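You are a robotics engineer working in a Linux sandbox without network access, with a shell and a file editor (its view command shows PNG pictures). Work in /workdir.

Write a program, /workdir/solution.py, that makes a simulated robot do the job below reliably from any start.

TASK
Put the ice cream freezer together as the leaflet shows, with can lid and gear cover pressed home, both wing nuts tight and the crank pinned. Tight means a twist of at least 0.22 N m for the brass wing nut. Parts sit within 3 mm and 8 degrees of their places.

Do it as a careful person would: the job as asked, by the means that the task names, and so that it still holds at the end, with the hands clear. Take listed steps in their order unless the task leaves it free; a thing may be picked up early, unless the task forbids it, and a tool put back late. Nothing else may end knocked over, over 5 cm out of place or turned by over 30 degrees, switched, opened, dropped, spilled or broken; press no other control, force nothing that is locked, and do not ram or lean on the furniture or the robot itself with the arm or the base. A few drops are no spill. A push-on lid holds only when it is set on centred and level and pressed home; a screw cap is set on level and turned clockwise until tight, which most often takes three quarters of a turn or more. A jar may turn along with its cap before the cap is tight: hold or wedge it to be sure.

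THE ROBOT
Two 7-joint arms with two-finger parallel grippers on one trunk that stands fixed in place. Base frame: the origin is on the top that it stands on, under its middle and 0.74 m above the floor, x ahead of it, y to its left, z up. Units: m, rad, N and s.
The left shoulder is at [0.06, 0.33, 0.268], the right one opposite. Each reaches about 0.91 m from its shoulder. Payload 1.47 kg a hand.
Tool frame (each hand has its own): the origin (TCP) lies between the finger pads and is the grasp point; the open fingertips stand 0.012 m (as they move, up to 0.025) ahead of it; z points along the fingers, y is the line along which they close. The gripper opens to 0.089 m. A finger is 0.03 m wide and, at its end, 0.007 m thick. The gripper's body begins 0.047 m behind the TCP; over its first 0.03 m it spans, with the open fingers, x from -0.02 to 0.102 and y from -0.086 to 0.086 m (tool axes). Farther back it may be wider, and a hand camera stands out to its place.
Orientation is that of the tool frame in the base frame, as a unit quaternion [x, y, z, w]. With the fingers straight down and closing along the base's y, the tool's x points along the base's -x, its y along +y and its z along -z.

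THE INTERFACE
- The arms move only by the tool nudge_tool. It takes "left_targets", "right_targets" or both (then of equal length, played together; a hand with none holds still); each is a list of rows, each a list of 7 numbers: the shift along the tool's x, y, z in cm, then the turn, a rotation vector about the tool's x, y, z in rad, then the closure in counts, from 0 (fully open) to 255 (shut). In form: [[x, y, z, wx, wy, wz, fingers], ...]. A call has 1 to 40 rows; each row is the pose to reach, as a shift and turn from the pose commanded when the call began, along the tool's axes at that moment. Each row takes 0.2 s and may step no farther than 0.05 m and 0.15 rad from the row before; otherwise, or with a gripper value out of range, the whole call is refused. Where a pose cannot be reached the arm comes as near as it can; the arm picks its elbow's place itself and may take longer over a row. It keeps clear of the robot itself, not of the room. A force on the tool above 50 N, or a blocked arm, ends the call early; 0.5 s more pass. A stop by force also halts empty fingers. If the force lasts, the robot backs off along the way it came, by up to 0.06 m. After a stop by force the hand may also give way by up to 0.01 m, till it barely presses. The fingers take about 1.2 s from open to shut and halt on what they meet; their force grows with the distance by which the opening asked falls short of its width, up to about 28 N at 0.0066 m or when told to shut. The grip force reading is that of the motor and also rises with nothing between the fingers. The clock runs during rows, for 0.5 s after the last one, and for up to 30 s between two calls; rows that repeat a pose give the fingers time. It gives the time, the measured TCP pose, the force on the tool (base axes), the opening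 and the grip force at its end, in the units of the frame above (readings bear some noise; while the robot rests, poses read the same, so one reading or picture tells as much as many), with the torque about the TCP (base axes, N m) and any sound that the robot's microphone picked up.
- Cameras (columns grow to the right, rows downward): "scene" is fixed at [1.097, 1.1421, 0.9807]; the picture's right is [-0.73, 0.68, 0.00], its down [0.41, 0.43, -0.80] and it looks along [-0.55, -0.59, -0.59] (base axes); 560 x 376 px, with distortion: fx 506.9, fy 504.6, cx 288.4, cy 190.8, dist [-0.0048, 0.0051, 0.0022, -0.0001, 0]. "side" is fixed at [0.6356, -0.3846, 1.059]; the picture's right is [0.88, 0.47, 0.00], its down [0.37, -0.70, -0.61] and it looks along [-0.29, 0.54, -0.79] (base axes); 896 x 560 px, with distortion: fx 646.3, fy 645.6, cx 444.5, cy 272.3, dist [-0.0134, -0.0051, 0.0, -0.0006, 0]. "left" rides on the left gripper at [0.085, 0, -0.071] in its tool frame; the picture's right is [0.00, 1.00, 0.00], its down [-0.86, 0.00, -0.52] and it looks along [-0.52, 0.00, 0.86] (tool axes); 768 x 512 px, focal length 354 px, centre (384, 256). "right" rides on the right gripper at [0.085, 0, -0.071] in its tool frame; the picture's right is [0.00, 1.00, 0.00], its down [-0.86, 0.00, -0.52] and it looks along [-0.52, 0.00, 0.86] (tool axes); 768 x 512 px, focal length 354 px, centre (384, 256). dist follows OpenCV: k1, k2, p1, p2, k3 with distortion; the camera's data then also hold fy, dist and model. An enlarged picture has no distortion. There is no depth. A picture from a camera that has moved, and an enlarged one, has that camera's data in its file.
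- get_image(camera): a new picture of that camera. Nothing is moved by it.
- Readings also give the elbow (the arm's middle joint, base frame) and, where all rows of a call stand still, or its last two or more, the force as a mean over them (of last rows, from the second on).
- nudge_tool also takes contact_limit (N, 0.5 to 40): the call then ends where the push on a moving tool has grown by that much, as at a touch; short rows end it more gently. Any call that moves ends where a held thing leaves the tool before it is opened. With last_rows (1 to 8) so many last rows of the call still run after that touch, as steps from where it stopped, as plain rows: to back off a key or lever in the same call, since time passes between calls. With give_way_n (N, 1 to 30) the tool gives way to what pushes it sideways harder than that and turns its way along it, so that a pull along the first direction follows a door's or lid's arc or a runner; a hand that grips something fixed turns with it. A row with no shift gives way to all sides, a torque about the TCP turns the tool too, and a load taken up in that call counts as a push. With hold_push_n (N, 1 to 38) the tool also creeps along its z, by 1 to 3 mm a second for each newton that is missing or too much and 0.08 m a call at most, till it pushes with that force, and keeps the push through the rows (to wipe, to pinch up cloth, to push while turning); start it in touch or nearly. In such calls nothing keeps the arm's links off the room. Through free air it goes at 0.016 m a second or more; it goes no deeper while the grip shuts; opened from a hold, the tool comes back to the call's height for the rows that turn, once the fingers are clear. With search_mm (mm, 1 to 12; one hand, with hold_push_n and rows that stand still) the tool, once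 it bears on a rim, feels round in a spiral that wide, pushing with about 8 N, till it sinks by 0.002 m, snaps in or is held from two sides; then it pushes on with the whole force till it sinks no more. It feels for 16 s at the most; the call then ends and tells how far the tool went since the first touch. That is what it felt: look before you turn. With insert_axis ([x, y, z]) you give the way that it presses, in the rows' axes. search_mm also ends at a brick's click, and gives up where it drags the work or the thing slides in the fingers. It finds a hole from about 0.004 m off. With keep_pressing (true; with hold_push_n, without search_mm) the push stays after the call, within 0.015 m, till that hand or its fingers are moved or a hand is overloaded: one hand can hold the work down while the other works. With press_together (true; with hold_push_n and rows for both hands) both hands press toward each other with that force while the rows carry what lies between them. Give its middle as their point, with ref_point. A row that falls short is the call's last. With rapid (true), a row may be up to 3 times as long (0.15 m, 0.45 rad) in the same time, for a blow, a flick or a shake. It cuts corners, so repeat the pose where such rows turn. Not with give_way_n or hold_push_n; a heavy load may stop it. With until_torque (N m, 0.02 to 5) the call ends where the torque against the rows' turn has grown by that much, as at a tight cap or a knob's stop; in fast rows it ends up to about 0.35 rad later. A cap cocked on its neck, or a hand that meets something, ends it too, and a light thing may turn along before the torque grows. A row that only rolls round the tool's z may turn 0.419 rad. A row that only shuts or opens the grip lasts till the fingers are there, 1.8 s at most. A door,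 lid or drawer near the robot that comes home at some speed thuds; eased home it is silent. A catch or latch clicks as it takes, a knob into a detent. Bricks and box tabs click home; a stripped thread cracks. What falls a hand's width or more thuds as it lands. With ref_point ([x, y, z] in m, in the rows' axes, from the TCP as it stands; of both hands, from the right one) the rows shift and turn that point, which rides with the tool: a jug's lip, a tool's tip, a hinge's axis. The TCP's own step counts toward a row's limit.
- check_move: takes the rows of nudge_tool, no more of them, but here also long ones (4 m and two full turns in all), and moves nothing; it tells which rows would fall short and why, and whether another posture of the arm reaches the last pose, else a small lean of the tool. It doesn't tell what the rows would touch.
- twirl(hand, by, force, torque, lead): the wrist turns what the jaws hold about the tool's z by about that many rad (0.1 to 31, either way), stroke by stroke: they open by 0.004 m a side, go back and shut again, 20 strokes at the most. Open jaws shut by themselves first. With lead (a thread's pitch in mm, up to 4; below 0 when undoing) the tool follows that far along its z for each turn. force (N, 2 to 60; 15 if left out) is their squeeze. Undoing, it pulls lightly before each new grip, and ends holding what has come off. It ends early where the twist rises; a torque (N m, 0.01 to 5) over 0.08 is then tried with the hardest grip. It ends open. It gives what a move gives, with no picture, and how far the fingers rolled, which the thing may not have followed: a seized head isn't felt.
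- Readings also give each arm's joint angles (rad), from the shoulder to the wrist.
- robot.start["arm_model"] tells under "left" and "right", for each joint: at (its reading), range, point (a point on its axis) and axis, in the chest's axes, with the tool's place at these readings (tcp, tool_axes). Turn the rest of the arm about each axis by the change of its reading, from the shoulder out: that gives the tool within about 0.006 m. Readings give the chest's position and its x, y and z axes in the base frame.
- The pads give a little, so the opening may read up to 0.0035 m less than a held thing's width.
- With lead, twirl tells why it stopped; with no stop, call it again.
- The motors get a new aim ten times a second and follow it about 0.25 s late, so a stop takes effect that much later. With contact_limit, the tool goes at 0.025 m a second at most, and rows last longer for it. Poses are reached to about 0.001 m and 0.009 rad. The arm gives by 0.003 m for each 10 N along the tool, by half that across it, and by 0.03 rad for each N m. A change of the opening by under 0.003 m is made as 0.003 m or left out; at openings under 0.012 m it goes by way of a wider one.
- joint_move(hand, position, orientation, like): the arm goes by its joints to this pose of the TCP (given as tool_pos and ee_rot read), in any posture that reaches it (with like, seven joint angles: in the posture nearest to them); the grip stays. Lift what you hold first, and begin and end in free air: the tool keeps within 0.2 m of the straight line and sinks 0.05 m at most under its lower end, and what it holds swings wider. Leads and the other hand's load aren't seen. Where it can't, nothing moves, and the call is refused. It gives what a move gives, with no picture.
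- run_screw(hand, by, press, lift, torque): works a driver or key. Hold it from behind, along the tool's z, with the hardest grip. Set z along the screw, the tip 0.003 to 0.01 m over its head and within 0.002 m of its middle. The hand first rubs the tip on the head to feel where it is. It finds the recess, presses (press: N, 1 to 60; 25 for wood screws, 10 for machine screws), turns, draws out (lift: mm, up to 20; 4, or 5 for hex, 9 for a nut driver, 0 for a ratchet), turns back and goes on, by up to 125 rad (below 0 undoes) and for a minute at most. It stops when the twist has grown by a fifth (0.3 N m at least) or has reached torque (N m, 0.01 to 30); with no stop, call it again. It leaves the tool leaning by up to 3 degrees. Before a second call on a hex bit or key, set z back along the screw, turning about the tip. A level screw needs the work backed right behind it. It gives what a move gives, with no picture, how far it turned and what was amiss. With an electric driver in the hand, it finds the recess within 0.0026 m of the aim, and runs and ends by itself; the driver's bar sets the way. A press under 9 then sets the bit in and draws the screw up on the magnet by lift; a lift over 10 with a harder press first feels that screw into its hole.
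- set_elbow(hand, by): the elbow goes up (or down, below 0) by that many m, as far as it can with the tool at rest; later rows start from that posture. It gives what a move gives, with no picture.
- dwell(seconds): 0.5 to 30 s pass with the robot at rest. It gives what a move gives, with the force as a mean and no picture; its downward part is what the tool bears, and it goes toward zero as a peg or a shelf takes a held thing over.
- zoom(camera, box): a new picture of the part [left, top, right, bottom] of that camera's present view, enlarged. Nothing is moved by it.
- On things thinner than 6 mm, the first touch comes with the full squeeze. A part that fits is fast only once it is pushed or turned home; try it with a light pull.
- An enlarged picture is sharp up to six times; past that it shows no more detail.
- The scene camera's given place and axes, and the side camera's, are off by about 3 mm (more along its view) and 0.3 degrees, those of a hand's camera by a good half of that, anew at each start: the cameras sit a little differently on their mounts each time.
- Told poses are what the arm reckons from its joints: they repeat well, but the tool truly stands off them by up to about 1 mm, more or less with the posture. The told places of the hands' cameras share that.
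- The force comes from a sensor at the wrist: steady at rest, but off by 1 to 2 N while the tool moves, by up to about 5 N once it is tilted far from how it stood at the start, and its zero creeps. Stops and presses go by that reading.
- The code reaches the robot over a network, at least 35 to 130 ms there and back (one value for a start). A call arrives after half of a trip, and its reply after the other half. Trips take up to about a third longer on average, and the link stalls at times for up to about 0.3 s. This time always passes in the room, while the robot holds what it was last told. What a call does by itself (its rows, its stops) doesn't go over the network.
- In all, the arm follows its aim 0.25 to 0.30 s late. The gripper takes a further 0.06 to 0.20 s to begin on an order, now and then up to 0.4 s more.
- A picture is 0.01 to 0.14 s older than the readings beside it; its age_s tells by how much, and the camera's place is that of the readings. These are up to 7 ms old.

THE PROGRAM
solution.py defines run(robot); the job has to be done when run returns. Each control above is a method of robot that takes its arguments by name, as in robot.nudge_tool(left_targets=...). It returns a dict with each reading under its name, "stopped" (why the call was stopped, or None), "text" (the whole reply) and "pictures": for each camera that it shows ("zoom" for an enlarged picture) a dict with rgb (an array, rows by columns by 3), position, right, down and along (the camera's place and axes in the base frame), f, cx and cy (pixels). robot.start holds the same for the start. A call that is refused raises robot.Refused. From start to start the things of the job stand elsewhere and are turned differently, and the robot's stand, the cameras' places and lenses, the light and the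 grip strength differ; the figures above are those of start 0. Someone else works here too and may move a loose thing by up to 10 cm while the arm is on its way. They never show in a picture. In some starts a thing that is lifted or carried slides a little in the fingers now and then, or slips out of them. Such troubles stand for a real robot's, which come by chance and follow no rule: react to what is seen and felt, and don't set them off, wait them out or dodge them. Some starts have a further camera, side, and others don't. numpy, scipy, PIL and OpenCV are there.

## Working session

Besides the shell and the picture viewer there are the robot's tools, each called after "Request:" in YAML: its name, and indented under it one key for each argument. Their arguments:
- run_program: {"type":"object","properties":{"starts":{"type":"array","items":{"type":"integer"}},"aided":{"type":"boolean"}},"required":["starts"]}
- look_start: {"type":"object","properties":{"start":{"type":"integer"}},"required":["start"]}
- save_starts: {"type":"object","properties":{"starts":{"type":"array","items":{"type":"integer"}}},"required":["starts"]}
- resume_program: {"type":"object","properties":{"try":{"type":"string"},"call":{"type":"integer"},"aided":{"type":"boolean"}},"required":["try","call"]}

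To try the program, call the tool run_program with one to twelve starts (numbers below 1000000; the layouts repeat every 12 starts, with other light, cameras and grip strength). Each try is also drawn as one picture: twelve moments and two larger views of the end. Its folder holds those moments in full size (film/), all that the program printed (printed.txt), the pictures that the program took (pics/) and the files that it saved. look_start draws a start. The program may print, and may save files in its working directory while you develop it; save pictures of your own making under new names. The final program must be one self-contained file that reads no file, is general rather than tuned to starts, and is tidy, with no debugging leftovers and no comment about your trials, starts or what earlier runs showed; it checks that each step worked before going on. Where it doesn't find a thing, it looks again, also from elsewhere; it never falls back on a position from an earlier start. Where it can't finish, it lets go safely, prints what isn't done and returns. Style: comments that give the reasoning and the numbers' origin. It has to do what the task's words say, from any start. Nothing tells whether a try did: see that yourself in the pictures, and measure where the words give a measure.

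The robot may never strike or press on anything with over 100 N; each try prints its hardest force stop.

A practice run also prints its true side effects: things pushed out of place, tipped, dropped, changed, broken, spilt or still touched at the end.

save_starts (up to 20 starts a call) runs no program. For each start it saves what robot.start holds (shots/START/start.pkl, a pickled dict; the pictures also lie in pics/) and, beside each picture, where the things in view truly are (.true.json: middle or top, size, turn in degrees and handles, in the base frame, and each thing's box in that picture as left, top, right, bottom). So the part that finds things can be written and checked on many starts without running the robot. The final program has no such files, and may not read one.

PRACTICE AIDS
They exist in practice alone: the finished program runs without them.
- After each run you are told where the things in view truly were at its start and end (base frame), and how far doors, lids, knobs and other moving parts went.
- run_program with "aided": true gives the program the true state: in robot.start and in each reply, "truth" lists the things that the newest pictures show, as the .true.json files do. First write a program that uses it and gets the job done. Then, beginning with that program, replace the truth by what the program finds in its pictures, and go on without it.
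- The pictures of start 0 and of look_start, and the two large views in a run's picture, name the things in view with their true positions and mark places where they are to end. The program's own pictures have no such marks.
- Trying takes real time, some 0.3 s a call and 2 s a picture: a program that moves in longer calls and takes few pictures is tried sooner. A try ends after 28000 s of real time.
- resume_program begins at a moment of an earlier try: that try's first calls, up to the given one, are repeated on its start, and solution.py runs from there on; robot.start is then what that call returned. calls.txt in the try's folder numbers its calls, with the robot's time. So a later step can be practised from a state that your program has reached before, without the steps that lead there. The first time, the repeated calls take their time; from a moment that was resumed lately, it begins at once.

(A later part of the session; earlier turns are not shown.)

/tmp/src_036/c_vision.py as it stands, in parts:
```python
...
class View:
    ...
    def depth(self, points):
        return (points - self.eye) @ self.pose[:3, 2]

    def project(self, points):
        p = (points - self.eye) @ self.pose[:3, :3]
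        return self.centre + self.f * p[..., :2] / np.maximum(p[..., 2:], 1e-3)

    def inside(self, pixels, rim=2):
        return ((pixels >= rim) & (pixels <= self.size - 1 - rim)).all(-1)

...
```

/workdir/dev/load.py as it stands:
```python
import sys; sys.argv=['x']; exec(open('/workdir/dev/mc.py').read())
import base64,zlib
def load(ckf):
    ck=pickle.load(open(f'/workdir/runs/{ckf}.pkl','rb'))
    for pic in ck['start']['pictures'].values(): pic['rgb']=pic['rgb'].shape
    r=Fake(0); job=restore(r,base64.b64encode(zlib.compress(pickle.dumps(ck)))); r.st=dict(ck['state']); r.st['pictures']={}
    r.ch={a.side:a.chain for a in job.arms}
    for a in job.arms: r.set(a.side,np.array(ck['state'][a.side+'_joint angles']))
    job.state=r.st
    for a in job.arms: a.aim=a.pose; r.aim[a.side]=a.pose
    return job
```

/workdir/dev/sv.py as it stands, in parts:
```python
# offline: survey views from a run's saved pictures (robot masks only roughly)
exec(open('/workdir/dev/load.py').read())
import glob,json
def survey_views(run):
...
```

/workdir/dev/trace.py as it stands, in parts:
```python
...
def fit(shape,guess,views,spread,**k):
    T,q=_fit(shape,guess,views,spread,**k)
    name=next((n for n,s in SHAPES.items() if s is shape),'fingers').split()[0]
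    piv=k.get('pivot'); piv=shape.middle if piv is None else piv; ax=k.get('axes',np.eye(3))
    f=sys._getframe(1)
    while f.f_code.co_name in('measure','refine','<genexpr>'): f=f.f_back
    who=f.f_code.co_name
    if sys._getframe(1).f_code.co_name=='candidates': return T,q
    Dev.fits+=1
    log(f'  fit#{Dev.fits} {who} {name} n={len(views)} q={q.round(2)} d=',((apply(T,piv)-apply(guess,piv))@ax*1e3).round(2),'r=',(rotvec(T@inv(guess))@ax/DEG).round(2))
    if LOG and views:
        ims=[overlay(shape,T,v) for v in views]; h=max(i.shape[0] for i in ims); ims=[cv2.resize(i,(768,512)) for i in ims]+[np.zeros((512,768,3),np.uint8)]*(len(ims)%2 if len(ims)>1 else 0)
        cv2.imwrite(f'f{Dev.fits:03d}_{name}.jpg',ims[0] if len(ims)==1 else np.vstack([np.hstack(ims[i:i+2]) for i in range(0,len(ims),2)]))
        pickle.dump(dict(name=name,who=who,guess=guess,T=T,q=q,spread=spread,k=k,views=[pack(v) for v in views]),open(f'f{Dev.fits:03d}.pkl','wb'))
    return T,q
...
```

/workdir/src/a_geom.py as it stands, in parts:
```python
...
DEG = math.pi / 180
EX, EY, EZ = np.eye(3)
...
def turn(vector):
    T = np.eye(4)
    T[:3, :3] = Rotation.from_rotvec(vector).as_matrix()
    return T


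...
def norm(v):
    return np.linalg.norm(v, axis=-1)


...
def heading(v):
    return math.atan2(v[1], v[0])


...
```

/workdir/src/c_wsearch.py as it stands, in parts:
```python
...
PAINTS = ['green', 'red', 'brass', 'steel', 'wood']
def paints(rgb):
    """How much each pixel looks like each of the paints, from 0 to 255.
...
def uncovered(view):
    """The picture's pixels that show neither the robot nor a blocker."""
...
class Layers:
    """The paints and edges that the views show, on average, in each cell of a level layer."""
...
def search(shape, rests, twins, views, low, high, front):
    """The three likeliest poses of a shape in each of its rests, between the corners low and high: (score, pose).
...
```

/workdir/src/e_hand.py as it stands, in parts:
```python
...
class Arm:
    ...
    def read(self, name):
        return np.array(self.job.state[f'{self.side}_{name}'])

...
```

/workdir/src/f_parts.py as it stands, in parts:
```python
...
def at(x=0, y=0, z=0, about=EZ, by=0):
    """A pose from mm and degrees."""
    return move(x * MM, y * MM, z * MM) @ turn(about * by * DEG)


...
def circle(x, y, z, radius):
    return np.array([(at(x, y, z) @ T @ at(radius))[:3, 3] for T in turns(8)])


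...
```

View /workdir/runs/040_start68/pics/000_side.png

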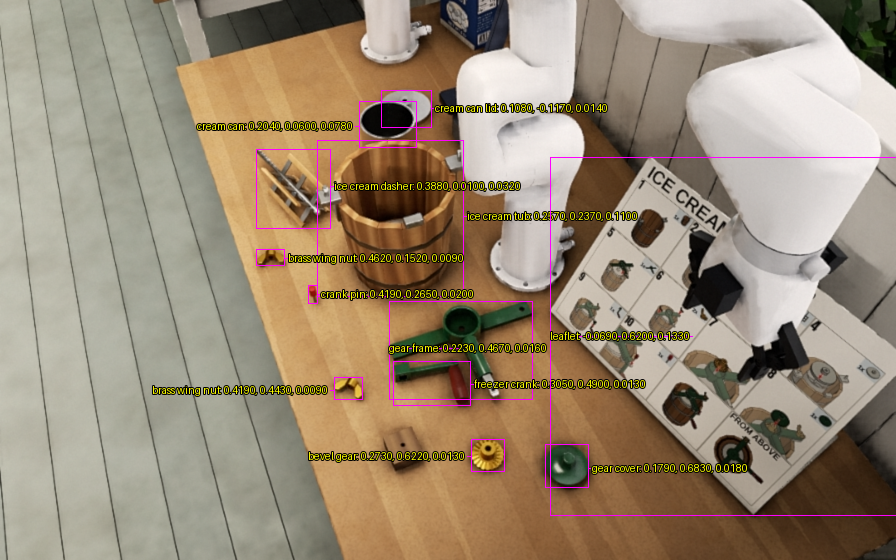

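View /workdir/runs/040_start68/pics/000_scene.png

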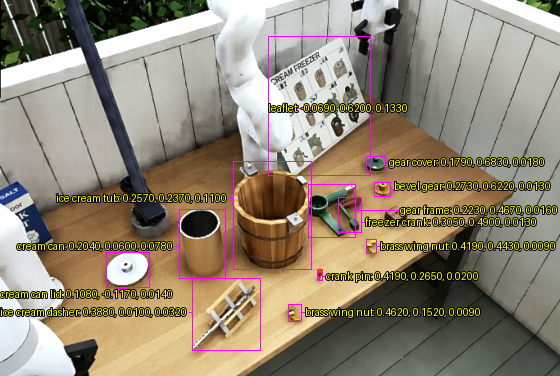

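```bash
cd /workdir && cat > /tmp/w2.py <<'E'
import sys,glob,pickle,re,numpy as np,math
exec(open('/workdir/dev/load.py').read())
rows=[]
for f in sorted(glob.glob('/workdir/runs/03[0-9]_start*/ck_survey.pkl')):
    try: job=load(f[len('/workdir/runs/'):-4])
    except Exception as e: say(f,'ERR',repr(e)[:60]); continue
    s=int(re.search(r'start(\d+)',f).group(1))
    L=job.places.get('leaflet')
    n,o=job.wall[0]
    xs=[(o-n[1]*y)/n[0] for y in (0,.45)]
    rows.append((s%12,s,None if L is None else (np.round(L[:2,3],3).tolist(),round(heading(L[:3,0])/DEG)),round(heading(n)/DEG,1),np.round(xs,3).tolist()))
for r in sorted(rows,key=lambda r:r[:2]): say(r)
E
timeout 300 python3 /tmp/w2.py; ls shots | head -50; cat src/b_shapes.py | grep -n -i -B1 -A4 leaflet
```

```text
(0, 24, ([0.053, 0.615], -5), 0.1, [-0.157, -0.158])
(0, 36, ([0.053, 0.612], -5), -0.0, [-0.158, -0.158])
(0, 48, ([0.053, 0.616], -5), 0.4, [-0.155, -0.158])
(0, 60, ([0.049, 0.614], -5), 0.7, [-0.155, -0.161])
(0, 72, ([0.05, 0.614], -5), 0.3, [-0.158, -0.161])
(1, 37, ([-0.026, 0.586], -4), 0.3, [-0.23, -0.232])
(1, 49, ([-0.028, 0.591], -4), 0.2, [-0.232, -0.234])
(1, 61, ([-0.026, 0.586], -4), 0.2, [-0.231, -0.233])
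(1, 73, ([-0.025, 0.589], -4), 0.2, [-0.23, -0.231])
(2, 26, ([0.048, 0.634], -19), 0.3, [-0.2, -0.203])
(2, 50, ([0.048, 0.636], -20), 0.6, [-0.2, -0.205])
(2, 62, ([0.05, 0.636], -19), 0.4, [-0.198, -0.202])
(2, 74, ([0.05, 0.637], -19), 0.5, [-0.197, -0.201])
(3, 27, ([0.04, 0.635], 3), -3.7, [-0.217, -0.189])
(3, 51, ([0.037, 0.638], 3), -3.7, [-0.22, -0.191])
(3, 63, ([0.035, 0.636], 3), -3.6, [-0.222, -0.193])
(3, 75, ([0.038, 0.638], 3), -4.1, [-0.225, -0.193])
(4, 40, ([0.016, 0.613], -6), -2.7, [-0.217, -0.196])
(4, 52, ([0.012, 0.616], -6), -2.6, [-0.222, -0.201])
(4, 64, ([0.015, 0.612], -6), -2.9, [-0.218, -0.196])
(4, 76, ([0.016, 0.613], -6), -2.9, [-0.219, -0.196])
(5, 41, ([0.008, 0.6], -4), -2.4, [-0.218, -0.199])
(5, 53, ([0.008, 0.602], -4), -1.5, [-0.21, -0.198])
(5, 65, ([0.009, 0.601], -4), -1.5, [-0.21, -0.198])
(5, 77, ([0.009, 0.597], -4), -1.4, [-0.209, -0.198])
(6, 42, ([0.391, 0.469], -45), -50.2, [-0.499, 0.04])
(6, 54, ([0.392, 0.471], -45), -50.0, [-0.497, 0.039])
(6, 66, ([0.388, 0.474], -45), -50.1, [-0.509, 0.029])
(7, 43, ([0.083, 0.682], -7), 0.0, [-0.135, -0.135])
(7, 55, ([0.086, 0.685], -7), -0.0, [-0.133, -0.132])
(7, 67, ([0.083, 0.683], -8), 0.2, [-0.134, -0.136])
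(8, 32, ([0.51, 0.314], -180), -3.0, [-0.028, -0.004])
(8, 44, ([0.025, 0.64], 13), -3.0, [-0.252, -0.228])
(8, 56, ([0.024, 0.641], 13), -2.8, [-0.251, -0.229])
(8, 68, ([-0.019, 0.819], 13), -2.8, [-0.304, -0.281])
(9, 45, ([0.43, 0.589], -45), -42.3, [-0.38, 0.03])
(9, 57, ([-0.058, 0.406], -46), -42.2, [-0.702, -0.294])
(9, 69, ([0.433, 0.588], -45), -42.1, [-0.372, 0.035])
(10, 46, ([-0.005, 0.581], -4), -0.1, [-0.213, -0.213])
(10, 58, ([-0.004, 0.583], -4), -0.1, [-0.212, -0.211])
(10, 70, ([-0.005, 0.581], -4), -0.2, [-0.214, -0.212])
(11, 35, ([0.022, 0.664], 1), -4.0, [-0.236, -0.205])
(11, 47, ([0.02, 0.662], 2), -4.0, [-0.239, -0.208])
(11, 59, ([0.018, 0.663], 1), -4.0, [-0.241, -0.209])
(11, 71, ([0.021, 0.664], 1), -3.7, [-0.232, -0.203])
0
1
10
1001
102
11
12
13
14
15
16
17
18
19
2
20
21
22
23
24
3
30
33
4
45
5
5000
57
6
7
8
9
49-    'block': Shape(('wood', box(-22, 22, -22, 22, 0, 28))),
50:    'leaflet': Shape(('steel', put(prism([(0, 0), (-140, 265), (-193, 0)], -210, 210), about=EX, by=90)), spacing=8 * MM),
51-}
52-SHAPES['nut 1'] = SHAPES['nut 2'] = SHAPES['nut']
```

```bash
cd /workdir && cat src/c_vision.py src/c_wsearch.py; cat dev/sv.py
```

```text
# ---------------------------------------------------------------------------
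# Vision: the edges of a shape are laid onto the edges in a picture
# ---------------------------------------------------------------------------

class View:
    """A picture with its camera's pose (x right, y down, z along)."""

    def __init__(self, picture, pose=None):
        if pose is None:
            pose = move(*picture['position'])
            axes = np.array([picture['right'], picture['down'], picture['along']]).T
            pose[:3, :3] = Rotation.from_matrix(axes).as_matrix()
        self.place(pose)
        self.f = picture['f']
        self.centre = np.array([picture['cx'], picture['cy']]) - .5
        self.rgb = np.asarray(picture['rgb'])[..., :3]
        self.size = np.array(self.rgb.shape[1::-1])
        self.blockers = []                  # shapes with their poses that may hide things
        self.robot = np.zeros((0, 4))       # the robot as balls
        self.trust = 1.0                    # how well the camera's place is known
        self._known = {}

    @property
    def paints(self):
        if 'paints' not in self._known:
            self._known['paints'] = paints(self.rgb)
        return self._known['paints']

    def among(self, things):
        """The same view, with more shapes that may be in the way."""
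        view = copy.copy(self)
        view.blockers = self.blockers + things
        return view

    def cut(self, points, rim):
        """The part of the view that shows the points and a rim round them, which is quicker to work on."""
        pixels, extra = self.project(points), self.f * rim / max(self.depth(points).min(), .02) + 16
        low = np.clip(pixels.min(0) - extra, 0, self.size - 1).astype(int)
        high = np.clip(pixels.max(0) + extra, low + 1, self.size).astype(int)
        view = copy.copy(self)
        view.rgb, view._known = self.rgb[low[1]:high[1], low[0]:high[0]], {}
        view.centre, view.size = self.centre - low, high - low
        return view

    def place(self, pose):
        self.pose, self.eye = pose, pose[:3, 3]

    def depth(self, points):
        return (points - self.eye) @ self.pose[:3, 2]

    def project(self, points):
        p = (points - self.eye) @ self.pose[:3, :3]
        return self.centre + self.f * p[..., :2] / np.maximum(p[..., 2:], 1e-3)

    def inside(self, pixels, rim=2):
        return ((pixels >= rim) & (pixels <= self.size - 1 - rim)).all(-1)

    def sees(self, points, others=()):
        """Which points are in the picture and not behind a blocker or one of others."""
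        seen = self.inside(self.project(points)) & (self.depth(points) > .02)
        rays = unit(points - self.eye)
        middles, radii = self.robot[:, :3] - self.eye, self.robot[:, 3]
        along = rays @ middles.T
        seen &= ~((along ** 2 > norm(middles) ** 2 - radii ** 2) & (along > radii + .02)
                  & (along < norm(points - self.eye)[:, None] - radii)).any(1)
        for shape, T in [*others, *self.blockers]:
            k = seen & (norm(np.cross(rays, apply(T, shape.middle) - self.eye)) < shape.radius)
            if k.any():
                back = inv(T)
                seen[k] = ~hidden(apply(back, points[k]), apply(back, self.eye), shape.faces)
        return seen

    def slopes(self, blur):
        """The colour slopes along u and v after a blur of so many pixels, scaled to the height of a step."""
        blur = round(1.4 ** round(math.log(max(blur, 1), 1.4)), 2)
        if blur not in self._known:
            # The root evens out the contrast of dark and bright paint.
            soft = cv2.GaussianBlur(np.sqrt(self.rgb.astype(np.float32) + 8) * 16, (0, 0), blur)
            gain = math.hypot(blur, .8) * 2.5 / 8
            self._known[blur] = [cv2.Sobel(soft, -1, *order, scale=gain) for order in ((1, 0), (0, 1))]
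        return self._known[blur]

    def contrast(self, pixels, normals, blur):
        """The colour step across normals at pixels, less half of that along them."""
        u, v = (np.ascontiguousarray(pixels[..., i], np.float32) for i in (0, 1))
        du, dv = (cv2.remap(s, u, v, cv2.INTER_LINEAR) for s in self.slopes(blur))
        nu, nv = normals[..., :1].astype(np.float32), normals[..., 1:].astype(np.float32)
        return np.maximum(norm(du * nu + dv * nv) - .5 * norm(du * nv - dv * nu), 0)


def outline(shape, T, view, count):
    """About count points on the shape's visible edges and the edges' directions, in its own frame."""
    eye = apply(inv(T), view.eye)
    facing = np.einsum('ijk,ik->ij', shape.sides, eye - shape.ends[:, 0]) > 0
    ends = shape.ends[(facing[:, 0] != facing[:, 1]) | (facing.any(1) & shape.sharp)]
    ends = ends[(view.depth(apply(T, ends)) > .02).all(1)]
    if not len(ends):
        return np.zeros((0, 3)), np.zeros((0, 3))
    pixels = view.project(apply(T, ends))
    run = np.r_[0, np.cumsum(norm(pixels[:, 1] - pixels[:, 0]) + 1e-6)]
    at = np.arange(1, run[-1], max(2.5, run[-1] / (8 * count)))
    k = np.searchsorted(run, at) - 1
    along = ends[k, 1] - ends[k, 0]
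    points = ends[k, 0] + along * ((at - run[k]) / (run[k + 1] - run[k]))[:, None]
    k = np.flatnonzero(view.inside(view.project(apply(T, points))))
    k = k[::max(1, len(k) // (2 * count))]
    k = k[view.sees(apply(T, points[k]), [(shape, T)])]
    return points[k], unit(along[k])


class Edges:
    """A shape's edge points as one view shows them at the pose T."""

    def __init__(self, view, T, points, along, pivot):
        self.view = view
        self.points = apply(T, points)
        self.pixels = view.project(self.points)
        tangent = unit(view.project(apply(T, points + along * 1e-4)) - self.pixels)
        self.normals = tangent[:, ::-1] * (1, -1)
        self.scale = view.f / view.depth(self.points)
        # Pixels across the edge for each m of shift and each rad of turn about pivot.
        lean = -np.einsum('ij,ij->i', self.normals, self.pixels - view.centre) / view.f
        way = np.c_[self.normals, lean] @ view.pose[:3, :3].T * self.scale[:, None]
        self.jacobian = np.c_[way, np.cross(self.points - pivot, way)]

    def score(self, steps, pivot, blur):
        """For each trial step, the sum over the points of how clear an edge lies under them (0 to 1)."""
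        k = slice(None, None, max(1, len(self.points) // 150))
        turns = Rotation.from_rotvec(steps[:, 3:]).as_matrix()
        points = (self.points[k] - pivot) @ turns.transpose(0, 2, 1) + (pivot + steps[:, None, :3])
        step = self.view.contrast(self.view.project(points), self.normals[k], blur)
        return (step / (step + 25)).mean(1) * len(self.points)

    def nearest(self, reach, blur):
        """For each point, the offset in pixels of the best edge within reach, and its contrast."""
        offsets = np.linspace(-1, 1, 25) * reach
        step = self.view.contrast(self.pixels[:, None] + offsets[:, None] * self.normals[:, None],
                                  self.normals[:, None], blur)
        left, mid, right = step[:, :-2], step[:, 1:-1], step[:, 2:]
        merit = ((mid > left) & (mid >= right)) * mid / (mid + 25) * (1 - .7 * (offsets[1:-1] / reach) ** 2)
        i, k = np.arange(len(step)), merit.argmax(1)
        left, mid, right = left[i, k], mid[i, k], right[i, k]
        fine = np.clip(.5 * (right - left) / np.maximum(2 * mid - left - right, 1e-6), -.5, .5)
        return offsets[k + 1] + fine * reach / 12, mid * (merit[i, k] > 0)


def fit(shape, guess, views, spread, axes=np.eye(3), pivot=None, count=250):
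    """Refine a shape's pose; returns it and, for each view, the share of its edge points that lie on edges.

    spread tells how far off the guess may be: three shifts along axes and three turns
    about them at pivot (a point of the shape). Trial poses are drawn in ever narrower
    clouds to get near, then robust least squares settle on the nearest edges.
    """
    rng = np.random.default_rng(0)
    pivot = apply(guess, shape.middle if pivot is None else pivot)
    basis = np.kron(np.eye(2), axes) * np.asarray(spread)
    state = np.zeros(6)
    corners = apply(guess, shape.ends.reshape(-1, 3))
    views = [view.cut(corners, 3 * (max(spread[:3]) + shape.radius * max(spread[3:]))) for view in views]

    def pose():
        return displaced(guess, basis @ state, pivot)

    def trace():
        found = [(view, outline(shape, pose(), view, count)) for view in views]
        return [(view, points) for view, points in found if len(points[0]) > 8]

    def edges(lines):
        return [Edges(view, pose(), *points, pivot + (basis @ state)[:3]) for view, points in lines]

    lines = trace()
    if not lines:
        return guess, np.zeros(len(views))
    cloud = np.eye(6)
    for _ in range(7):
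        now = edges(lines)
        widths = [np.median(norm(e.jacobian @ basis @ cloud)) for e in now]
        if max(widths) < 1.5:
            break
        trials = rng.normal(size=(900, 6)) @ cloud.T * rng.choice([.5, 1, 1.5], (900, 1))
        trials[0] = 0
        score = sum(e.score(trials @ basis.T, pivot + (basis @ state)[:3], min(width / 4, 8))
                    for e, width in zip(now, widths)) / sum(len(e.points) for e in now)
        best = trials[np.argsort(.001 * norm(state + trials) ** 2 - score)[:30]]
        state = state + best[:8].mean(0)
        cloud = np.linalg.cholesky(.7 * np.cov(best.T) + .12 * cloud @ cloud.T + 1e-12 * np.eye(6))
    for reach in (8, 6, 4, 3, 2.5, 2.5):
        if reach in (8, 3):
            lines = trace()
            if not lines:
                return guess, np.zeros(len(views))
        now = edges(lines)
        # Reach is meant for an enlarged picture, at some 10 pixels a mm.
        reaches = [reach * np.clip(np.median(e.scale) * MM / 10, .45, 1) for e in now]
        found = [e.nearest(r, max(1, r / 4)) for e, r in zip(now, reaches)]
        offset, contrast = (np.concatenate(x) for x in zip(*found))
        width = np.concatenate([np.full(len(e.points), r / 3) for e, r in zip(now, reaches)])
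        A = np.concatenate([e.jacobian for e in now]) @ basis
        step = np.zeros(6)
        for _ in range(5):
            # Neighbouring points err together, so ten of them count as one.
            weight = contrast / (contrast + 25) / (1 + ((offset - A @ step) / width) ** 2) ** 2 / width ** 2 / 10
            step = np.linalg.solve((A.T * weight) @ A + np.eye(6), (A.T * weight) @ offset - state)
        state = state + step
    hits = (contrast > 10) & (np.abs(offset - A @ step) < 2.2 * width)
    shares = dict(zip((e.view for e in now), map(np.mean, np.split(hits, np.cumsum([len(e.points) for e in now])[:-1]))))
    return pose(), np.array([shares.get(view, 0) for view in views])


# ---------------------------------------------------------------------------
# Search: all views are laid onto level layers, and a thing's top view is slid over them
# ---------------------------------------------------------------------------

PAINTS = ['green', 'red', 'brass', 'steel', 'wood']


def paints(rgb):
    """How much each pixel looks like each of the paints, from 0 to 255.

    The ratios green/red and blue/green are taken relative to those of the table's wood,
    which removes brightness and colour cast. The bounds were read off close-ups of the parts.
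    """
    logs = np.log(cv2.GaussianBlur(rgb.astype(np.float32), (0, 0), .7) + 8)
    a, b = logs[..., 1] - logs[..., 0], logs[..., 2] - logs[..., 1]
    wood = (np.abs(a + .27) < .16) & (np.abs(b + .42) < .2) & (logs[..., 1] > 4.1)
    a, b = (x - (np.median(x[wood]) if wood.mean() > .08 else usual) for x, usual in ((a, -.27), (b, -.41)))

    def ramp(x, low, high):
        return np.clip((x - low) / (high - low), 0, 1)

    green = ramp(a - .6 * np.maximum(b, 0), .15, .3)
    found = [green, ramp(np.minimum(b, 0) - a, .15, .35),
             ramp(1.5 * np.minimum(a, 0) - np.maximum(a - .2, 0) - b, .12, .3),
             ramp(np.minimum(b, 2.5 * a), .12, .28) * (1 - green)]
    return (255 * np.stack(found + [1 - np.max(found, 0)], -1)).astype(np.uint8)


def uncovered(view):
    """The picture's pixels that show neither the robot nor a blocker."""
    mask = np.ones(view.rgb.shape[:2], np.uint8)
    for shape, T in view.blockers:
        faces = apply(T, shape.faces)
        for face in view.project(faces[(view.depth(faces) > .005).all(1)]):
            cv2.fillConvexPoly(mask, np.clip(face, -9999, 9999).astype(np.int32), 0)
    for ball in view.robot[view.depth(view.robot[:, :3]) > view.robot[:, 3] + .02]:
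        cv2.circle(mask, view.project(ball[:3]).astype(int).tolist(), int(view.f * ball[3] / view.depth(ball[:3])), 0, -1)
    return cv2.erode(mask, None)


class Layers:
    """The paints and edges that the views show, on average, in each cell of a level layer."""

    def __init__(self, views, low, high, cell):
        self.size = np.ceil((high - low) / cell).astype(int)
        self.cells = np.array([(0, cell, low[0]), (cell, 0, low[1]), (0, 0, 0), (0, 0, 1)])     # from column and row to a point
        self.sources, self.known = [], {}
        for view in views:
            blur = max(.3 * cell * view.f / view.eye[2] * view.pose[2, 2] ** 2, .3)
            tone = (np.sqrt(view.rgb + np.float32(8)) * 15.7).astype(np.uint8)
            self.sources.append((view, uncovered(view), *(cv2.GaussianBlur(x, (0, 0), blur) for x in (tone, view.paints))))

    @staticmethod
    def _warped(image, warp, size, how=cv2.INTER_LINEAR):
        return cv2.warpPerspective(image, warp, size, flags=how | cv2.WARP_INVERSE_MAP)

    def at(self, z):
        """Seven maps: the five paints, and the edges' strength times cosine and sine of twice their normal's heading."""
        if z not in self.known:
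            total = np.zeros((*self.size, 7), np.float32)
            weights = np.full_like(total[..., :1], .2)
            for view, mask, tone, paint in self.sources:
                lens = np.array([(view.f, 0, view.centre[0]), (0, view.f, view.centre[1]), (0, 0, 1)])
                warp = lens @ inv(view.pose)[:3] @ (self.cells + np.outer(np.eye(4)[2], EZ) * z)
                weight = cv2.erode(self._warped(mask, warp, total.shape[1::-1], cv2.INTER_NEAREST), None)
                weight *= warp[2, 0] * np.arange(total.shape[1]) + warp[2, 1] * np.arange(len(total))[:, None] > -warp[2, 2]
                j, i, width, height = cv2.boundingRect(weight)
                if min(width, height) > 2:
                    warp, part = warp @ ((1, 0, j), (0, 1, i), (0, 0, 1)), np.s_[i:i + height, j:j + width]
                    flat = self._warped(tone, warp, (width, height))
                    dx, dy = (cv2.Sobel(flat, cv2.CV_32F, *order, scale=1 / 4) for order in ((0, 1), (1, 0)))
                    xx, xy, yy = (np.einsum('ijk,ijk->ij', p, q) for p, q in ((dx, dx), (dx, dy), (dy, dy)))
                    edges = np.stack([xx - yy, 2 * xy], -1) / (xx + yy + 20 ** 2)[..., None]
                    total[part] += weight[part][..., None] * np.dstack([self._warped(paint, warp, (width, height)) / np.float32(255), edges])
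                    weights[part] += weight[part][..., None]
            self.known[z] = np.ascontiguousarray(cv2.GaussianBlur(total / weights, (0, 0), .6).transpose(2, 0, 1))
        return self.known[z]


def top_view(shape, rest, cell):
    """What marks a resting shape from above: points on its paints, on the table round it and on its edges."""
    lens = dict(rgb=np.zeros((1, 1, 3)), f=4000, cx=1000, cy=1000)
    view = View(lens, move(*apply(rest, shape.middle) + 2 * EZ) @ turn(EX * math.pi))
    view.size = np.array([2000, 2000])

    def plain(points, count):
        """Some of the points that can be seen from most sides."""
        seen = sum(~hidden(points, apply(inv(rest), view.eye + side), shape.faces) for side in (0, EX, EY, -EX, -EY))
        k = np.flatnonzero(seen >= 4)
        return np.random.default_rng(0).permutation(k)[:count]

    points, faces = shape.cloud()
    up = np.flatnonzero((shape.normals[faces] @ rest[2, :3] > .4) & np.isin(shape.colours[faces], PAINTS))
    up = up[::len(up) // 1500 + 1]
    marks = []
    for paint in sorted(set(shape.colours[faces[up]])):
        some = points[up[shape.colours[faces[up]] == paint]]
        marks.append((PAINTS.index(paint), apply(rest, some[plain(some, 30)])))
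    marks = [(paint, some) for paint, some in marks if len(some) > 3]
    edge, along = outline(shape, rest, view, 200)
    k = plain(edge, 70)
    edge, along = apply(rest, edge[k]), along[k] @ rest[:3, :3].T
    rim = edge + np.cross(unit(along * (1, 1, 0)), EZ) * (.004 + 1.5 * cell) * np.array([1, -1])[:, None, None]
    rim = rim.reshape(-1, 3)
    rim = rim[cKDTree(apply(rest, points)[:, :2]).query(rim[:, :2])[0] > .003 + cell][:40]
    return marks, rim, edge, np.arctan2(along[:, 1], along[:, 0]) + math.pi / 2


def search(shape, rests, twins, views, low, high, front):
    """The three likeliest poses of a shape in each of its rests, between the corners low and high: (score, pose).

    Given a pose front, only those count that are behind it and face its way within 30 degrees.
    """
    cell = float(np.clip(shape.radius / 22, .0028, .012))
    pad = int(shape.radius / cell) + 5
    layers = Layers(views, np.subtract(low[:2], pad * cell), np.add(high[:2], pad * cell), cell)
    rows, columns = layers.size - 2 * pad
    found, blank = [], np.zeros((rows, columns), np.float32)
    if front is not None:
        i, j = np.indices(blank.shape) + pad
        blank[np.dstack([j, i, i * 0 + 1]) @ (inv(front) @ layers.cells)[0] > -shape.radius / 2] = -9
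    for rest in rests:
        rest = move(*-apply(rest, shape.middle) * (1, 1, 0)) @ rest
        marks, rim, edge, normals = top_view(shape, rest, cell)
        own = [paint for paint, _ in marks if PAINTS[paint] != 'wood']
        period = 2 * math.pi / (len(twins) if abs(rest[2, 2]) > .99 else 1)
        steps = 1 if period < 1 else int(period * min(shape.radius / cell, 20) / 1.7) + 1
        peaks, chosen = [], []
        for yaw in np.linspace(0, period, steps, endpoint=False):
            if front is not None and math.cos(yaw - heading(front[:3, 0])) < math.cos(30 * DEG):
                continue
            terms = [(paint, some, 1 / len(marks)) for paint, some in marks]
            terms += [(paint, rim, -.7 / len(own)) for paint in own]
            terms += [(5, edge, 2 * np.cos(2 * (normals + yaw))), (6, edge, 2 * np.sin(2 * (normals + yaw)))]
            score = blank.copy()
            for feature, points, weight in terms:
                cells = np.round(apply(turn(EZ * yaw), points) / (cell, cell, 2.5 * cell)).astype(int) + (pad, pad, 0)
                for (i, j, k), w in zip(cells, np.broadcast_to(weight, len(points)) / max(len(points), 1)):
                    cv2.scaleAdd(layers.at(k * 2.5 * cell)[feature, i:i + rows, j:j + columns], float(w), score, score)
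            for _ in range(3):
                i, j = np.unravel_index(score.argmax(), score.shape)
                peaks.append((float(score[i, j]), move(*layers.cells[:3] @ (j + pad, i + pad, 1)) @ turn(EZ * yaw) @ rest))
                cv2.circle(score, (int(j), int(i)), pad // 2, -9, -1)
        probe = shape.cloud()[0][::20]
        for score, T in sorted(peaks, key=FIRST, reverse=True):
            if len(chosen) < 3 and all(norm(apply(T, probe) - apply(U, probe)).mean() > .35 * shape.radius for _, U in chosen):
                chosen.append((score, T))
        found += chosen
    return found


def painted(shape, T, views):
    """How much of the shape's upper side shows its paint, averaged over its paints other than wood; none may lack."""
    points, faces = shape.cloud()
    shares = []
    for k, paint in enumerate(PAINTS[:-1]):
        up = np.flatnonzero((shape.colours[faces] == paint) & (shape.normals[faces] @ T[2, :3] > .4))
        some = apply(T, points[up[::len(up) // 150 + 1]])
        values = [view.paints[(*np.round(view.project(some[view.sees(some, [(shape, T)])])).astype(int).T[::-1], k)]
                  for view in views]
        if sum(map(len, values)) > 3:
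            shares.append(np.concatenate(values).mean() / 255)
    return float(min(np.mean(shares), 3 * min(shares))) if shares else 0.0


def printed(shape, T, views):
    """How well the shape's front shows print. That has sharp steps on over a sixth of it, bare boards on a twentieth."""
    points, faces = shape.cloud()
    points, shares = apply(T, points[shape.normals[faces, 0] > .5]), [0]
    for view in views:
        u, v = np.round(view.project(points[view.sees(points, [(shape, T)])])).astype(int).T
        if len(u) > 30:
            shares.append(np.mean(np.hypot(*map(norm, view.slopes(1)))[v, u] > 40))
    return 3.5 * max(shares)


def clearest(shape, T, views, count):
    """The views that tell the shape's place best, by their trust and by the length of its edges in pixels."""
    lengths = {view: len(outline(shape, T, view, 400)[0]) for view in views
               if view.inside(view.project(apply(T, shape.middle)), -150)}
    worth = {view: length * view.trust for view, length in lengths.items() if length > 12}
    return [view for view in sorted(worth, key=worth.get, reverse=True)[:count] if worth[view] > .45 * max(worth.values())]
# offline: survey views from a run's saved pictures (robot masks only roughly)
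exec(open('/workdir/dev/load.py').read())
import glob,json
def survey_views(run):
    ck=pickle.load(open(f'/workdir/runs/{run}/ck_survey.pkl','rb')); out=[]
    for f in sorted(glob.glob(f'/workdir/runs/{run}/pics/*.json')):
        k=int(os.path.basename(f).split('_')[0])
        if k==0 or k>ck['calls']: continue
        d=json.load(open(f)); d['rgb']=cv2.imread(f[:-4]+'png')[...,::-1].copy()
        if 'zoom' in f and d['position'][2]<.8: continue
        v=View(d); v.robot=TRUNK
        if 'zoom' in f: v.trust=.2
        else: v.blockers=[(hand_shape(round(OPEN,3)),v.pose@inv(MOUNT))]
        out.append(v)
    return out,ck
```

```bash
cd /workdir && cat > /tmp/w3.py <<'E'
exec(open('/workdir/dev/sv.py').read())
runs=['039_start72','039_start73','039_start74','039_start75','039_start76','039_start77','036_start66','039_start67','039_start68','036_start69','039_start70','039_start71']
tiles=[]
for run in runs:
    views,ck=survey_views(run)
    low,high,cell=np.array([-.8,-.9]),np.array([1.2,1.3]),.01
    size=np.ceil((high-low)/cell).astype(int)
    g=np.stack(np.meshgrid(low[0]+cell*np.arange(size[0]),low[1]+cell*np.arange(size[1]),indexing='ij'),-1)
    P=np.dstack([g,g[...,0]*0]).reshape(-1,3)
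    tot=np.zeros((len(P),3));w=np.zeros(len(P))+1e-6;wood=np.zeros(len(P))
    for v in views:
        px=v.project(P); ok=v.inside(px)&(v.depth(P)>.05)
        u,vv=np.round(px[ok]).astype(int).T
        m=uncovered(v)[vv,u]
        tot[ok]+=v.rgb[vv,u]*m[:,None]; w[ok]+=m; wood[ok]+=v.paints[vv,u,4]*m.astype(float)
    a=(tot/w[:,None]).reshape(*size,3).astype(np.uint8); b=np.repeat((wood/w).reshape(*size,1),3,2).astype(np.uint8)
    t=np.concatenate([a,b],1)[...,::-1].copy()
    for off in (0,size[1]):
        for y in (-.33,.33): cv2.circle(t,(int((y-low[1])/cell)+off,int((.06-low[0])/cell)),5,(0,0,255),1)
    cv2.putText(t,run[4:]+f' n={len(views)}',(2,12),0,.4,(0,255,255),1)
    tiles.append(t)
cv2.imwrite('/tmp/tab.png',np.concatenate([np.concatenate(tiles[i:i+3],1) for i in range(0,12,3)]))
E
timeout 300 python3 /tmp/w3.py
```

```text
(no output)
```

View /tmp/tab.png

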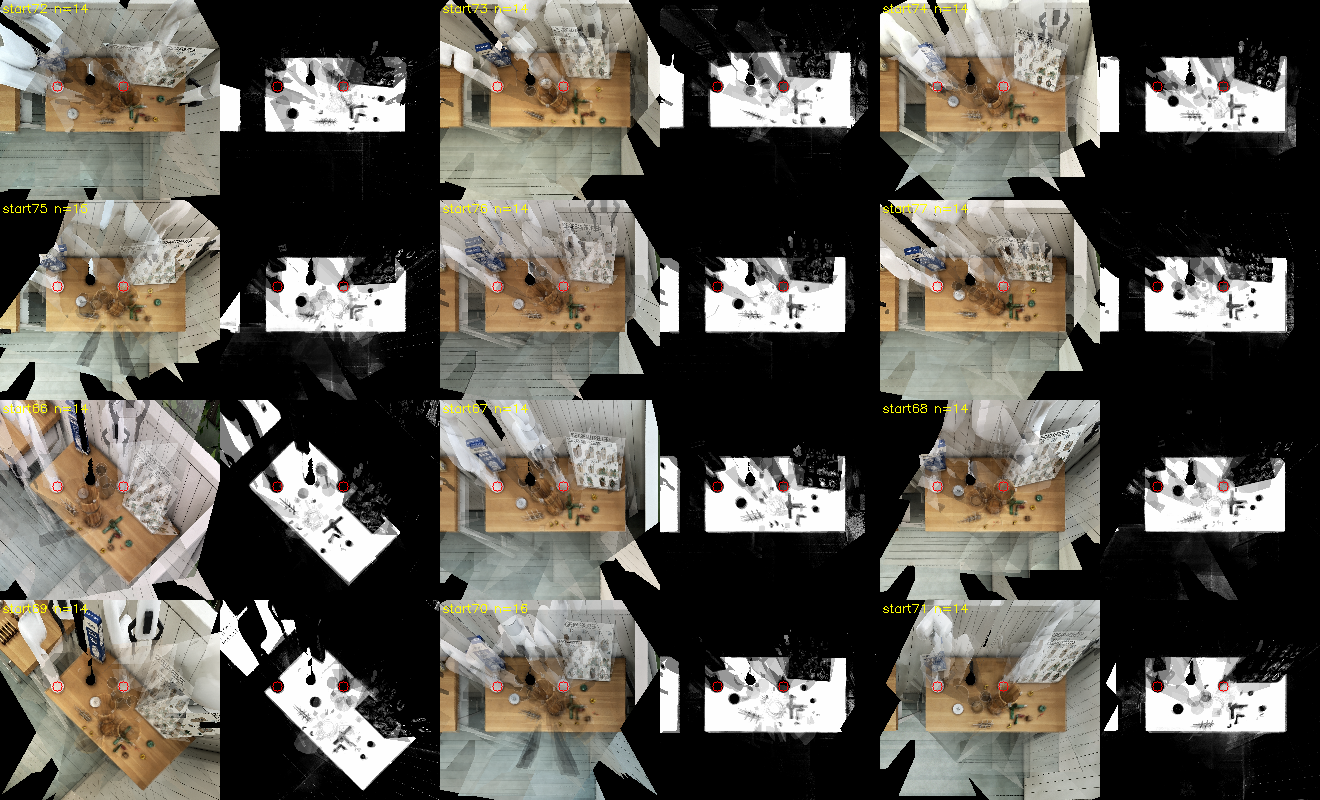

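```bash
cd /workdir && cp -r src /tmp/src_039 && sed -n 62,112p src/h_job.py && cat > /tmp/w4.py <<'E'
exec(open('/workdir/dev/sv.py').read())
import re
def table_sides(views):
    layers = Layers(views, np.array([-.9, -1.1]), np.array([1.3, 1.3]), .01)
    wood = cv2.morphologyEx(np.uint8(layers.at(0)[PAINTS.index('wood')] > .5), cv2.MORPH_OPEN, np.ones((3, 3)))
    labels = cv2.connectedComponents(wood, connectivity=4)[1]
    i, j = np.nonzero(wood)
    points = np.c_[j, i, i * 0 + 1] @ layers.cells[:3].T
    points = points[labels[i, j] == np.bincount(labels[i, j][norm(points) < .5]).argmax()]
    def sides(yaw):
        normals = np.array([turn(EZ * (yaw + k * math.pi / 2))[:3, 0] for k in range(4)])
        depths = np.sort(points @ normals.T, 0)
        k = (depths[20:] - depths[:-20] < .01).argmax(0)
        return normals, depths[k, range(4)]
    def area(found):
        return -(found[1][0]+found[1][2])*-(found[1][1]+found[1][3])
    return min((sides(yaw*DEG) for yaw in np.arange(-75,15.01,.25)), key=area)
runs=sorted((os.path.basename(d) for d in glob.glob('/workdir/runs/03[69]_start*')),key=lambda r:int(r.split('start')[1])%12)
for run in runs:
    views,ck=survey_views(run)
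    out=[]
    for vs in (views,views[:8],views[:4]):
        n,o=table_sides(vs)
        out.append(f'{heading(n[0])/DEG:6.2f} {np.round(o,3)} {np.round([-o[0]-o[2],-o[1]-o[3]],3)}')
    say(run,int(run.split('start')[1])%12,' | '.join(out))
E
timeout 600 python3 /tmp/w4.py
```

```text
            backs.append((apply(self.places['leaflet'], [(-.193, y, 0) for y in (-.21, .21)]) @ self.ahead).min())
        self.wall = [(self.ahead, min(backs))]

    def overhang(self, points):
        """How far points are beyond the area that is known to be table."""
        return (points[:, :2] @ self.table[:, :2].T + self.table[:, 2]).max(1)

    def openness(self, name, points):
        """How good points on the table are for a part to wait at: clear of things and in easy reach (-9: not at all)."""
        things = np.concatenate([apply(T, SHAPES[other].cloud()[0][::5]) for other, T in self.places.items()
                                 if other != name] + [TRUNK[:5, :3]]) * (1, 1, 0)
        free = cKDTree(things).query(points)[0] - SHAPES[name].radius
        reach = np.min([norm(points - arm.chain.foot) for arm in self.arms], 0)
        merit = np.minimum(free, .1) - .5 * np.clip(np.abs(reach - .38) - .08, 0, 1)
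        return np.where((free > .02) & (reach > .2) & (self.overhang(points) < 0), merit, -9)

    def spots(self, name, near, count=5):
        """The best open spots near a point."""
        grid = np.mgrid[-.2:.9:.02, -.6:.9:.02, 0:1].reshape(3, -1).T
        merit = self.openness(name, grid) - .12 * norm(grid - near)
        spots = []
        while len(spots) < count and merit.max() > -9:
            spots.append(grid[merit.argmax()])
            merit[norm(grid - spots[-1]) < .12] = -9
        return spots

    def off_seat(self, name, T):
        """How far a part at T is before its seat along its way in, how far beside that way, and how far askew."""
        part = PARTS[name]
        T, middle = inv(self.places[part.base]) @ T, SHAPES[name].middle
        off, way = apply(T, middle) - apply(part.seats[0], middle), unit(part.way_in)
        askew = norm(rotvec(T)) if len(part.seats) == 1 else math.acos(np.clip(T[2, 2], -1, 1))
        return off @ way, norm(np.cross(off, way)), askew

    def seated(self, name):
        """Whether a part sits in its place. Fully in, it has a mm of play; the rest is for the measure's errors."""
        short, beside, askew = self.off_seat(name, self.places[name])
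        return abs(short) < .0025 and beside < .0035 and askew < 6 * DEG

    def way_out(self, name, T):
        """The shift that frees a part at T: up from the table, or back out of its seat."""
        part = PARTS[name]
        if part.base in self.places:
            short, beside, _ = self.off_seat(name, T)
            if beside < .02 and -.01 < short < norm(part.way_in):
                return self.places[part.base][:3, :3] @ (part.way_in - short * unit(part.way_in))
        return .04 * EZ

    def choose_rests(self, swing=0.0):
        """Waiting postures: upper arm upright, hand high on the arm's own side.

036_start60 0   0.00 [-0.22 -0.46 -0.51 -0.95] [0.73 1.41] |   0.00 [-0.11 -0.46 -0.52 -0.95] [0.63 1.41] |   0.00 [-0.23 -0.46 -0.54 -0.94] [0.77 1.4 ]
039_start72 0   0.00 [-0.22 -0.45 -0.51 -0.95] [0.73 1.4 ] |   0.00 [-0.22 -0.23 -0.51 -0.95] [0.73 1.18] |   5.75 [ 0.002 -0.488 -0.576 -0.952] [0.574 1.44 ]
036_start61 1   0.25 [-0.271 -0.392 -0.474 -1.008] [0.745 1.4  ] |   0.00 [-0.27 -0.38 -0.48 -1.01] [0.75 1.39] |   0.00 [-0.26 -0.38 -0.47 -0.99] [0.73 1.37]
039_start73 1   0.00 [-0.27 -0.4  -0.47 -1.01] [0.74 1.41] |   1.00 [-0.267 -0.415 -0.487 -1.013] [0.754 1.428] |   0.00 [-0.26 -0.42 -0.46 -0.99] [0.72 1.41]
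039_start74 2   0.00 [-0.22 -0.44 -0.51 -0.95] [0.73 1.39] |   0.00 [-0.22 -0.44 -0.52 -0.95] [0.74 1.39] |  -0.25 [-0.234 -0.44  -0.521 -0.972] [0.756 1.412]
036_start62 2 -14.75 [-0.173 -0.349 -0.564 -1.007] [0.737 1.356] |   0.00 [-0.07 -0.43 -0.52 -0.95] [0.59 1.38] |   0.00 [-0.21 -0.43 -0.52 -0.97] [0.73 1.4 ]
036_start63 3   0.00 [-0.22 -0.45 -0.51 -0.94] [0.73 1.39] |   0.00 [ 0.02 -0.46 -0.53 -0.94] [0.51 1.4 ] |   5.75 [-0.152 -0.499 -0.555 -0.942] [0.707 1.441]
039_start75 3   0.00 [-0.22 -0.44 -0.52 -0.95] [0.74 1.39] | -14.50 [-0.193 -0.335 -0.565 -0.999] [0.758 1.334] |   0.75 [-0.143 -0.446 -0.522 -0.951] [0.665 1.397]
039_start76 4   0.00 [-0.22 -0.45 -0.51 -0.94] [0.73 1.39] |   0.00 [-0.22 -0.45 -0.52 -0.95] [0.74 1.4 ] |   0.00 [-0.22 -0.45 -0.52 -0.94] [0.74 1.39]
036_start64 4  -0.50 [-0.223 -0.439 -0.514 -0.953] [0.737 1.393] |   0.50 [ 0.008 -0.452 -0.526 -0.941] [0.518 1.392] |   5.50 [-0.136 -0.478 -0.566 -0.952] [0.702 1.431]
036_start65 5   0.00 [-0.23 -0.45 -0.51 -0.95] [0.74 1.4 ] | -13.50 [-0.177 -0.384 -0.571 -1.   ] [0.747 1.384] |   0.00 [-0.11 -0.45 -0.51 -0.95] [0.62 1.4 ]
039_start77 5   0.00 [-0.22 -0.45 -0.51 -0.96] [0.73 1.41] |   0.00 [-0.22 -0.45 -0.52 -0.96] [0.74 1.41] |   3.25 [-0.161 -0.476 -0.538 -0.943] [0.699 1.42 ]
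036_start66 6 -45.00 [-0.276 -0.403 -0.474 -1.004] [0.75  1.407] | -44.75 [-0.265 -0.405 -0.482 -1.011] [0.747 1.415] | -45.00 [-0.262 -0.41  -0.481 -0.969] [0.742 1.379]
039_start67 7   0.00 [-0.22 -0.45 -0.51 -0.95] [0.73 1.4 ] |   0.00 [-0.22 -0.45 -0.52 -0.95] [0.74 1.4 ] |  -0.25 [-0.222 -0.449 -0.522 -0.942] [0.744 1.39 ]
039_start68 8   0.00 [-0.23 -0.45 -0.51 -0.94] [0.74 1.39] |   0.00 [-0.22 -0.45 -0.52 -0.94] [0.74 1.39] |   0.25 [-0.221 -0.291 -0.532 -0.941] [0.754 1.232]
036_start69 9 -45.75 [-0.333 -0.249 -0.413 -1.153] [0.746 1.402] | -45.00 [-0.318 -0.233 -0.424 -1.153] [0.742 1.386] | -45.50 [-0.322 -0.233 -0.424 -1.097] [0.745 1.33 ]
036_start58 10   0.00 [-0.23 -0.45 -0.51 -0.95] [0.74 1.4 ] |  14.50 [-0.021 -0.52  -0.693 -0.939] [0.714 1.458] |   1.25 [-0.125 -0.45  -0.533 -0.94 ] [0.658 1.39 ]
039_start70 10   0.00 [-0.22 -0.45 -0.52 -0.95] [0.74 1.4 ] |  -0.25 [-0.194 -0.45  -0.522 -0.952] [0.716 1.401] |   0.00 [-0.21 -0.46 -0.52 -0.94] [0.73 1.4 ]
036_start59 11   0.00 [-0.22 -0.44 -0.51 -0.95] [0.73 1.39] |   0.25 [-0.179 -0.442 -0.533 -0.94 ] [0.712 1.382] |   0.00 [-0.22 -0.45 -0.53 -0.95] [0.75 1.4 ]
039_start71 11   0.00 [-0.22 -0.45 -0.52 -0.95] [0.74 1.4 ] |   0.00 [-0.22 -0.45 -0.54 -0.95] [0.76 1.4 ] |  -0.25 [-0.232 -0.28  -0.528 -0.961] [0.76  1.241]
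```

```bash
cd /workdir && cat > /tmp/w5.py <<'E'
exec(open('/workdir/dev/sv.py').read())
def plane(views,origin,a,b,na,nb,cell):
    g=origin+cell*(np.arange(na)[None,:,None]*a+np.arange(nb)[:,None,None]*b)
    out=[]
    for v in views:
        px=v.project(g).astype(np.float32); ok=v.inside(px)&(v.depth(g)>.05)
        im=cv2.remap(cv2.cvtColor(v.rgb,cv2.COLOR_RGB2GRAY).astype(np.float32),px[...,0],px[...,1],cv2.INTER_LINEAR)
        hp=np.clip(im-cv2.blur(im,(9,1)),-15,15)
        out.append((im*ok,hp*ok,ok))
    return out
for run in ['039_start72','039_start67','039_start68','039_start70','039_start74']:
    views,ck=survey_views(run)
    for label,f in (('back',lambda c:(np.array([c,-.6,.35]),EY,-EZ,500,110,.003)),('left',lambda c:(np.array([-.2,c,.35]),EX,-EZ,300,200,.003))):
        cs=np.arange(-.33,-.19,.005) if label=='back' else np.arange(.93,1.3,.005)
        sc=[]
        for c in cs:
            o=plane(views,*f(c)); s=0
            for i in range(len(o)):
                for j in range(i):
                    if norm(views[i].eye-views[j].eye)>.1: s+=(o[i][1]*o[j][1]).sum()
            sc.append(s)
        sc=np.array(sc); k=np.argsort(-sc)[:4]
        say(run,label,np.round(cs[k],3),np.round(sc[k]/sc.std(),1))
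E
timeout 900 python3 /tmp/w5.py
```

```text
039_start72 back [-0.315 -0.25  -0.24  -0.195] [3.8 2.8 2.6 2.1]
039_start72 left [0.955 1.01  0.95  0.945] [3.6 2.6 2.5 2.4]
039_start67 back [-0.27  -0.28  -0.285 -0.275] [5.9 5.8 5.5 5.4]
039_start67 left [0.95  0.985 1.01  0.99 ] [4.  3.2 2.4 2.3]
039_start68 back [-0.25  -0.235 -0.23  -0.24 ] [4.  3.3 3.2 2.6]
039_start68 left [1.15  1.26  1.245 1.145] [5.8 2.6 2.6 2.2]
039_start70 back [-0.24  -0.275 -0.235 -0.245] [3.  2.7 2.4 2.3]
039_start70 left [0.995 0.99  0.975 0.965] [2.4 1.8 0.8 0.8]
039_start74 back [-0.25  -0.195 -0.245 -0.255] [3.9 3.  3.  2.9]
039_start74 left [0.945 0.95  0.955 0.965] [4.5 3.7 3.3 2.8]
```

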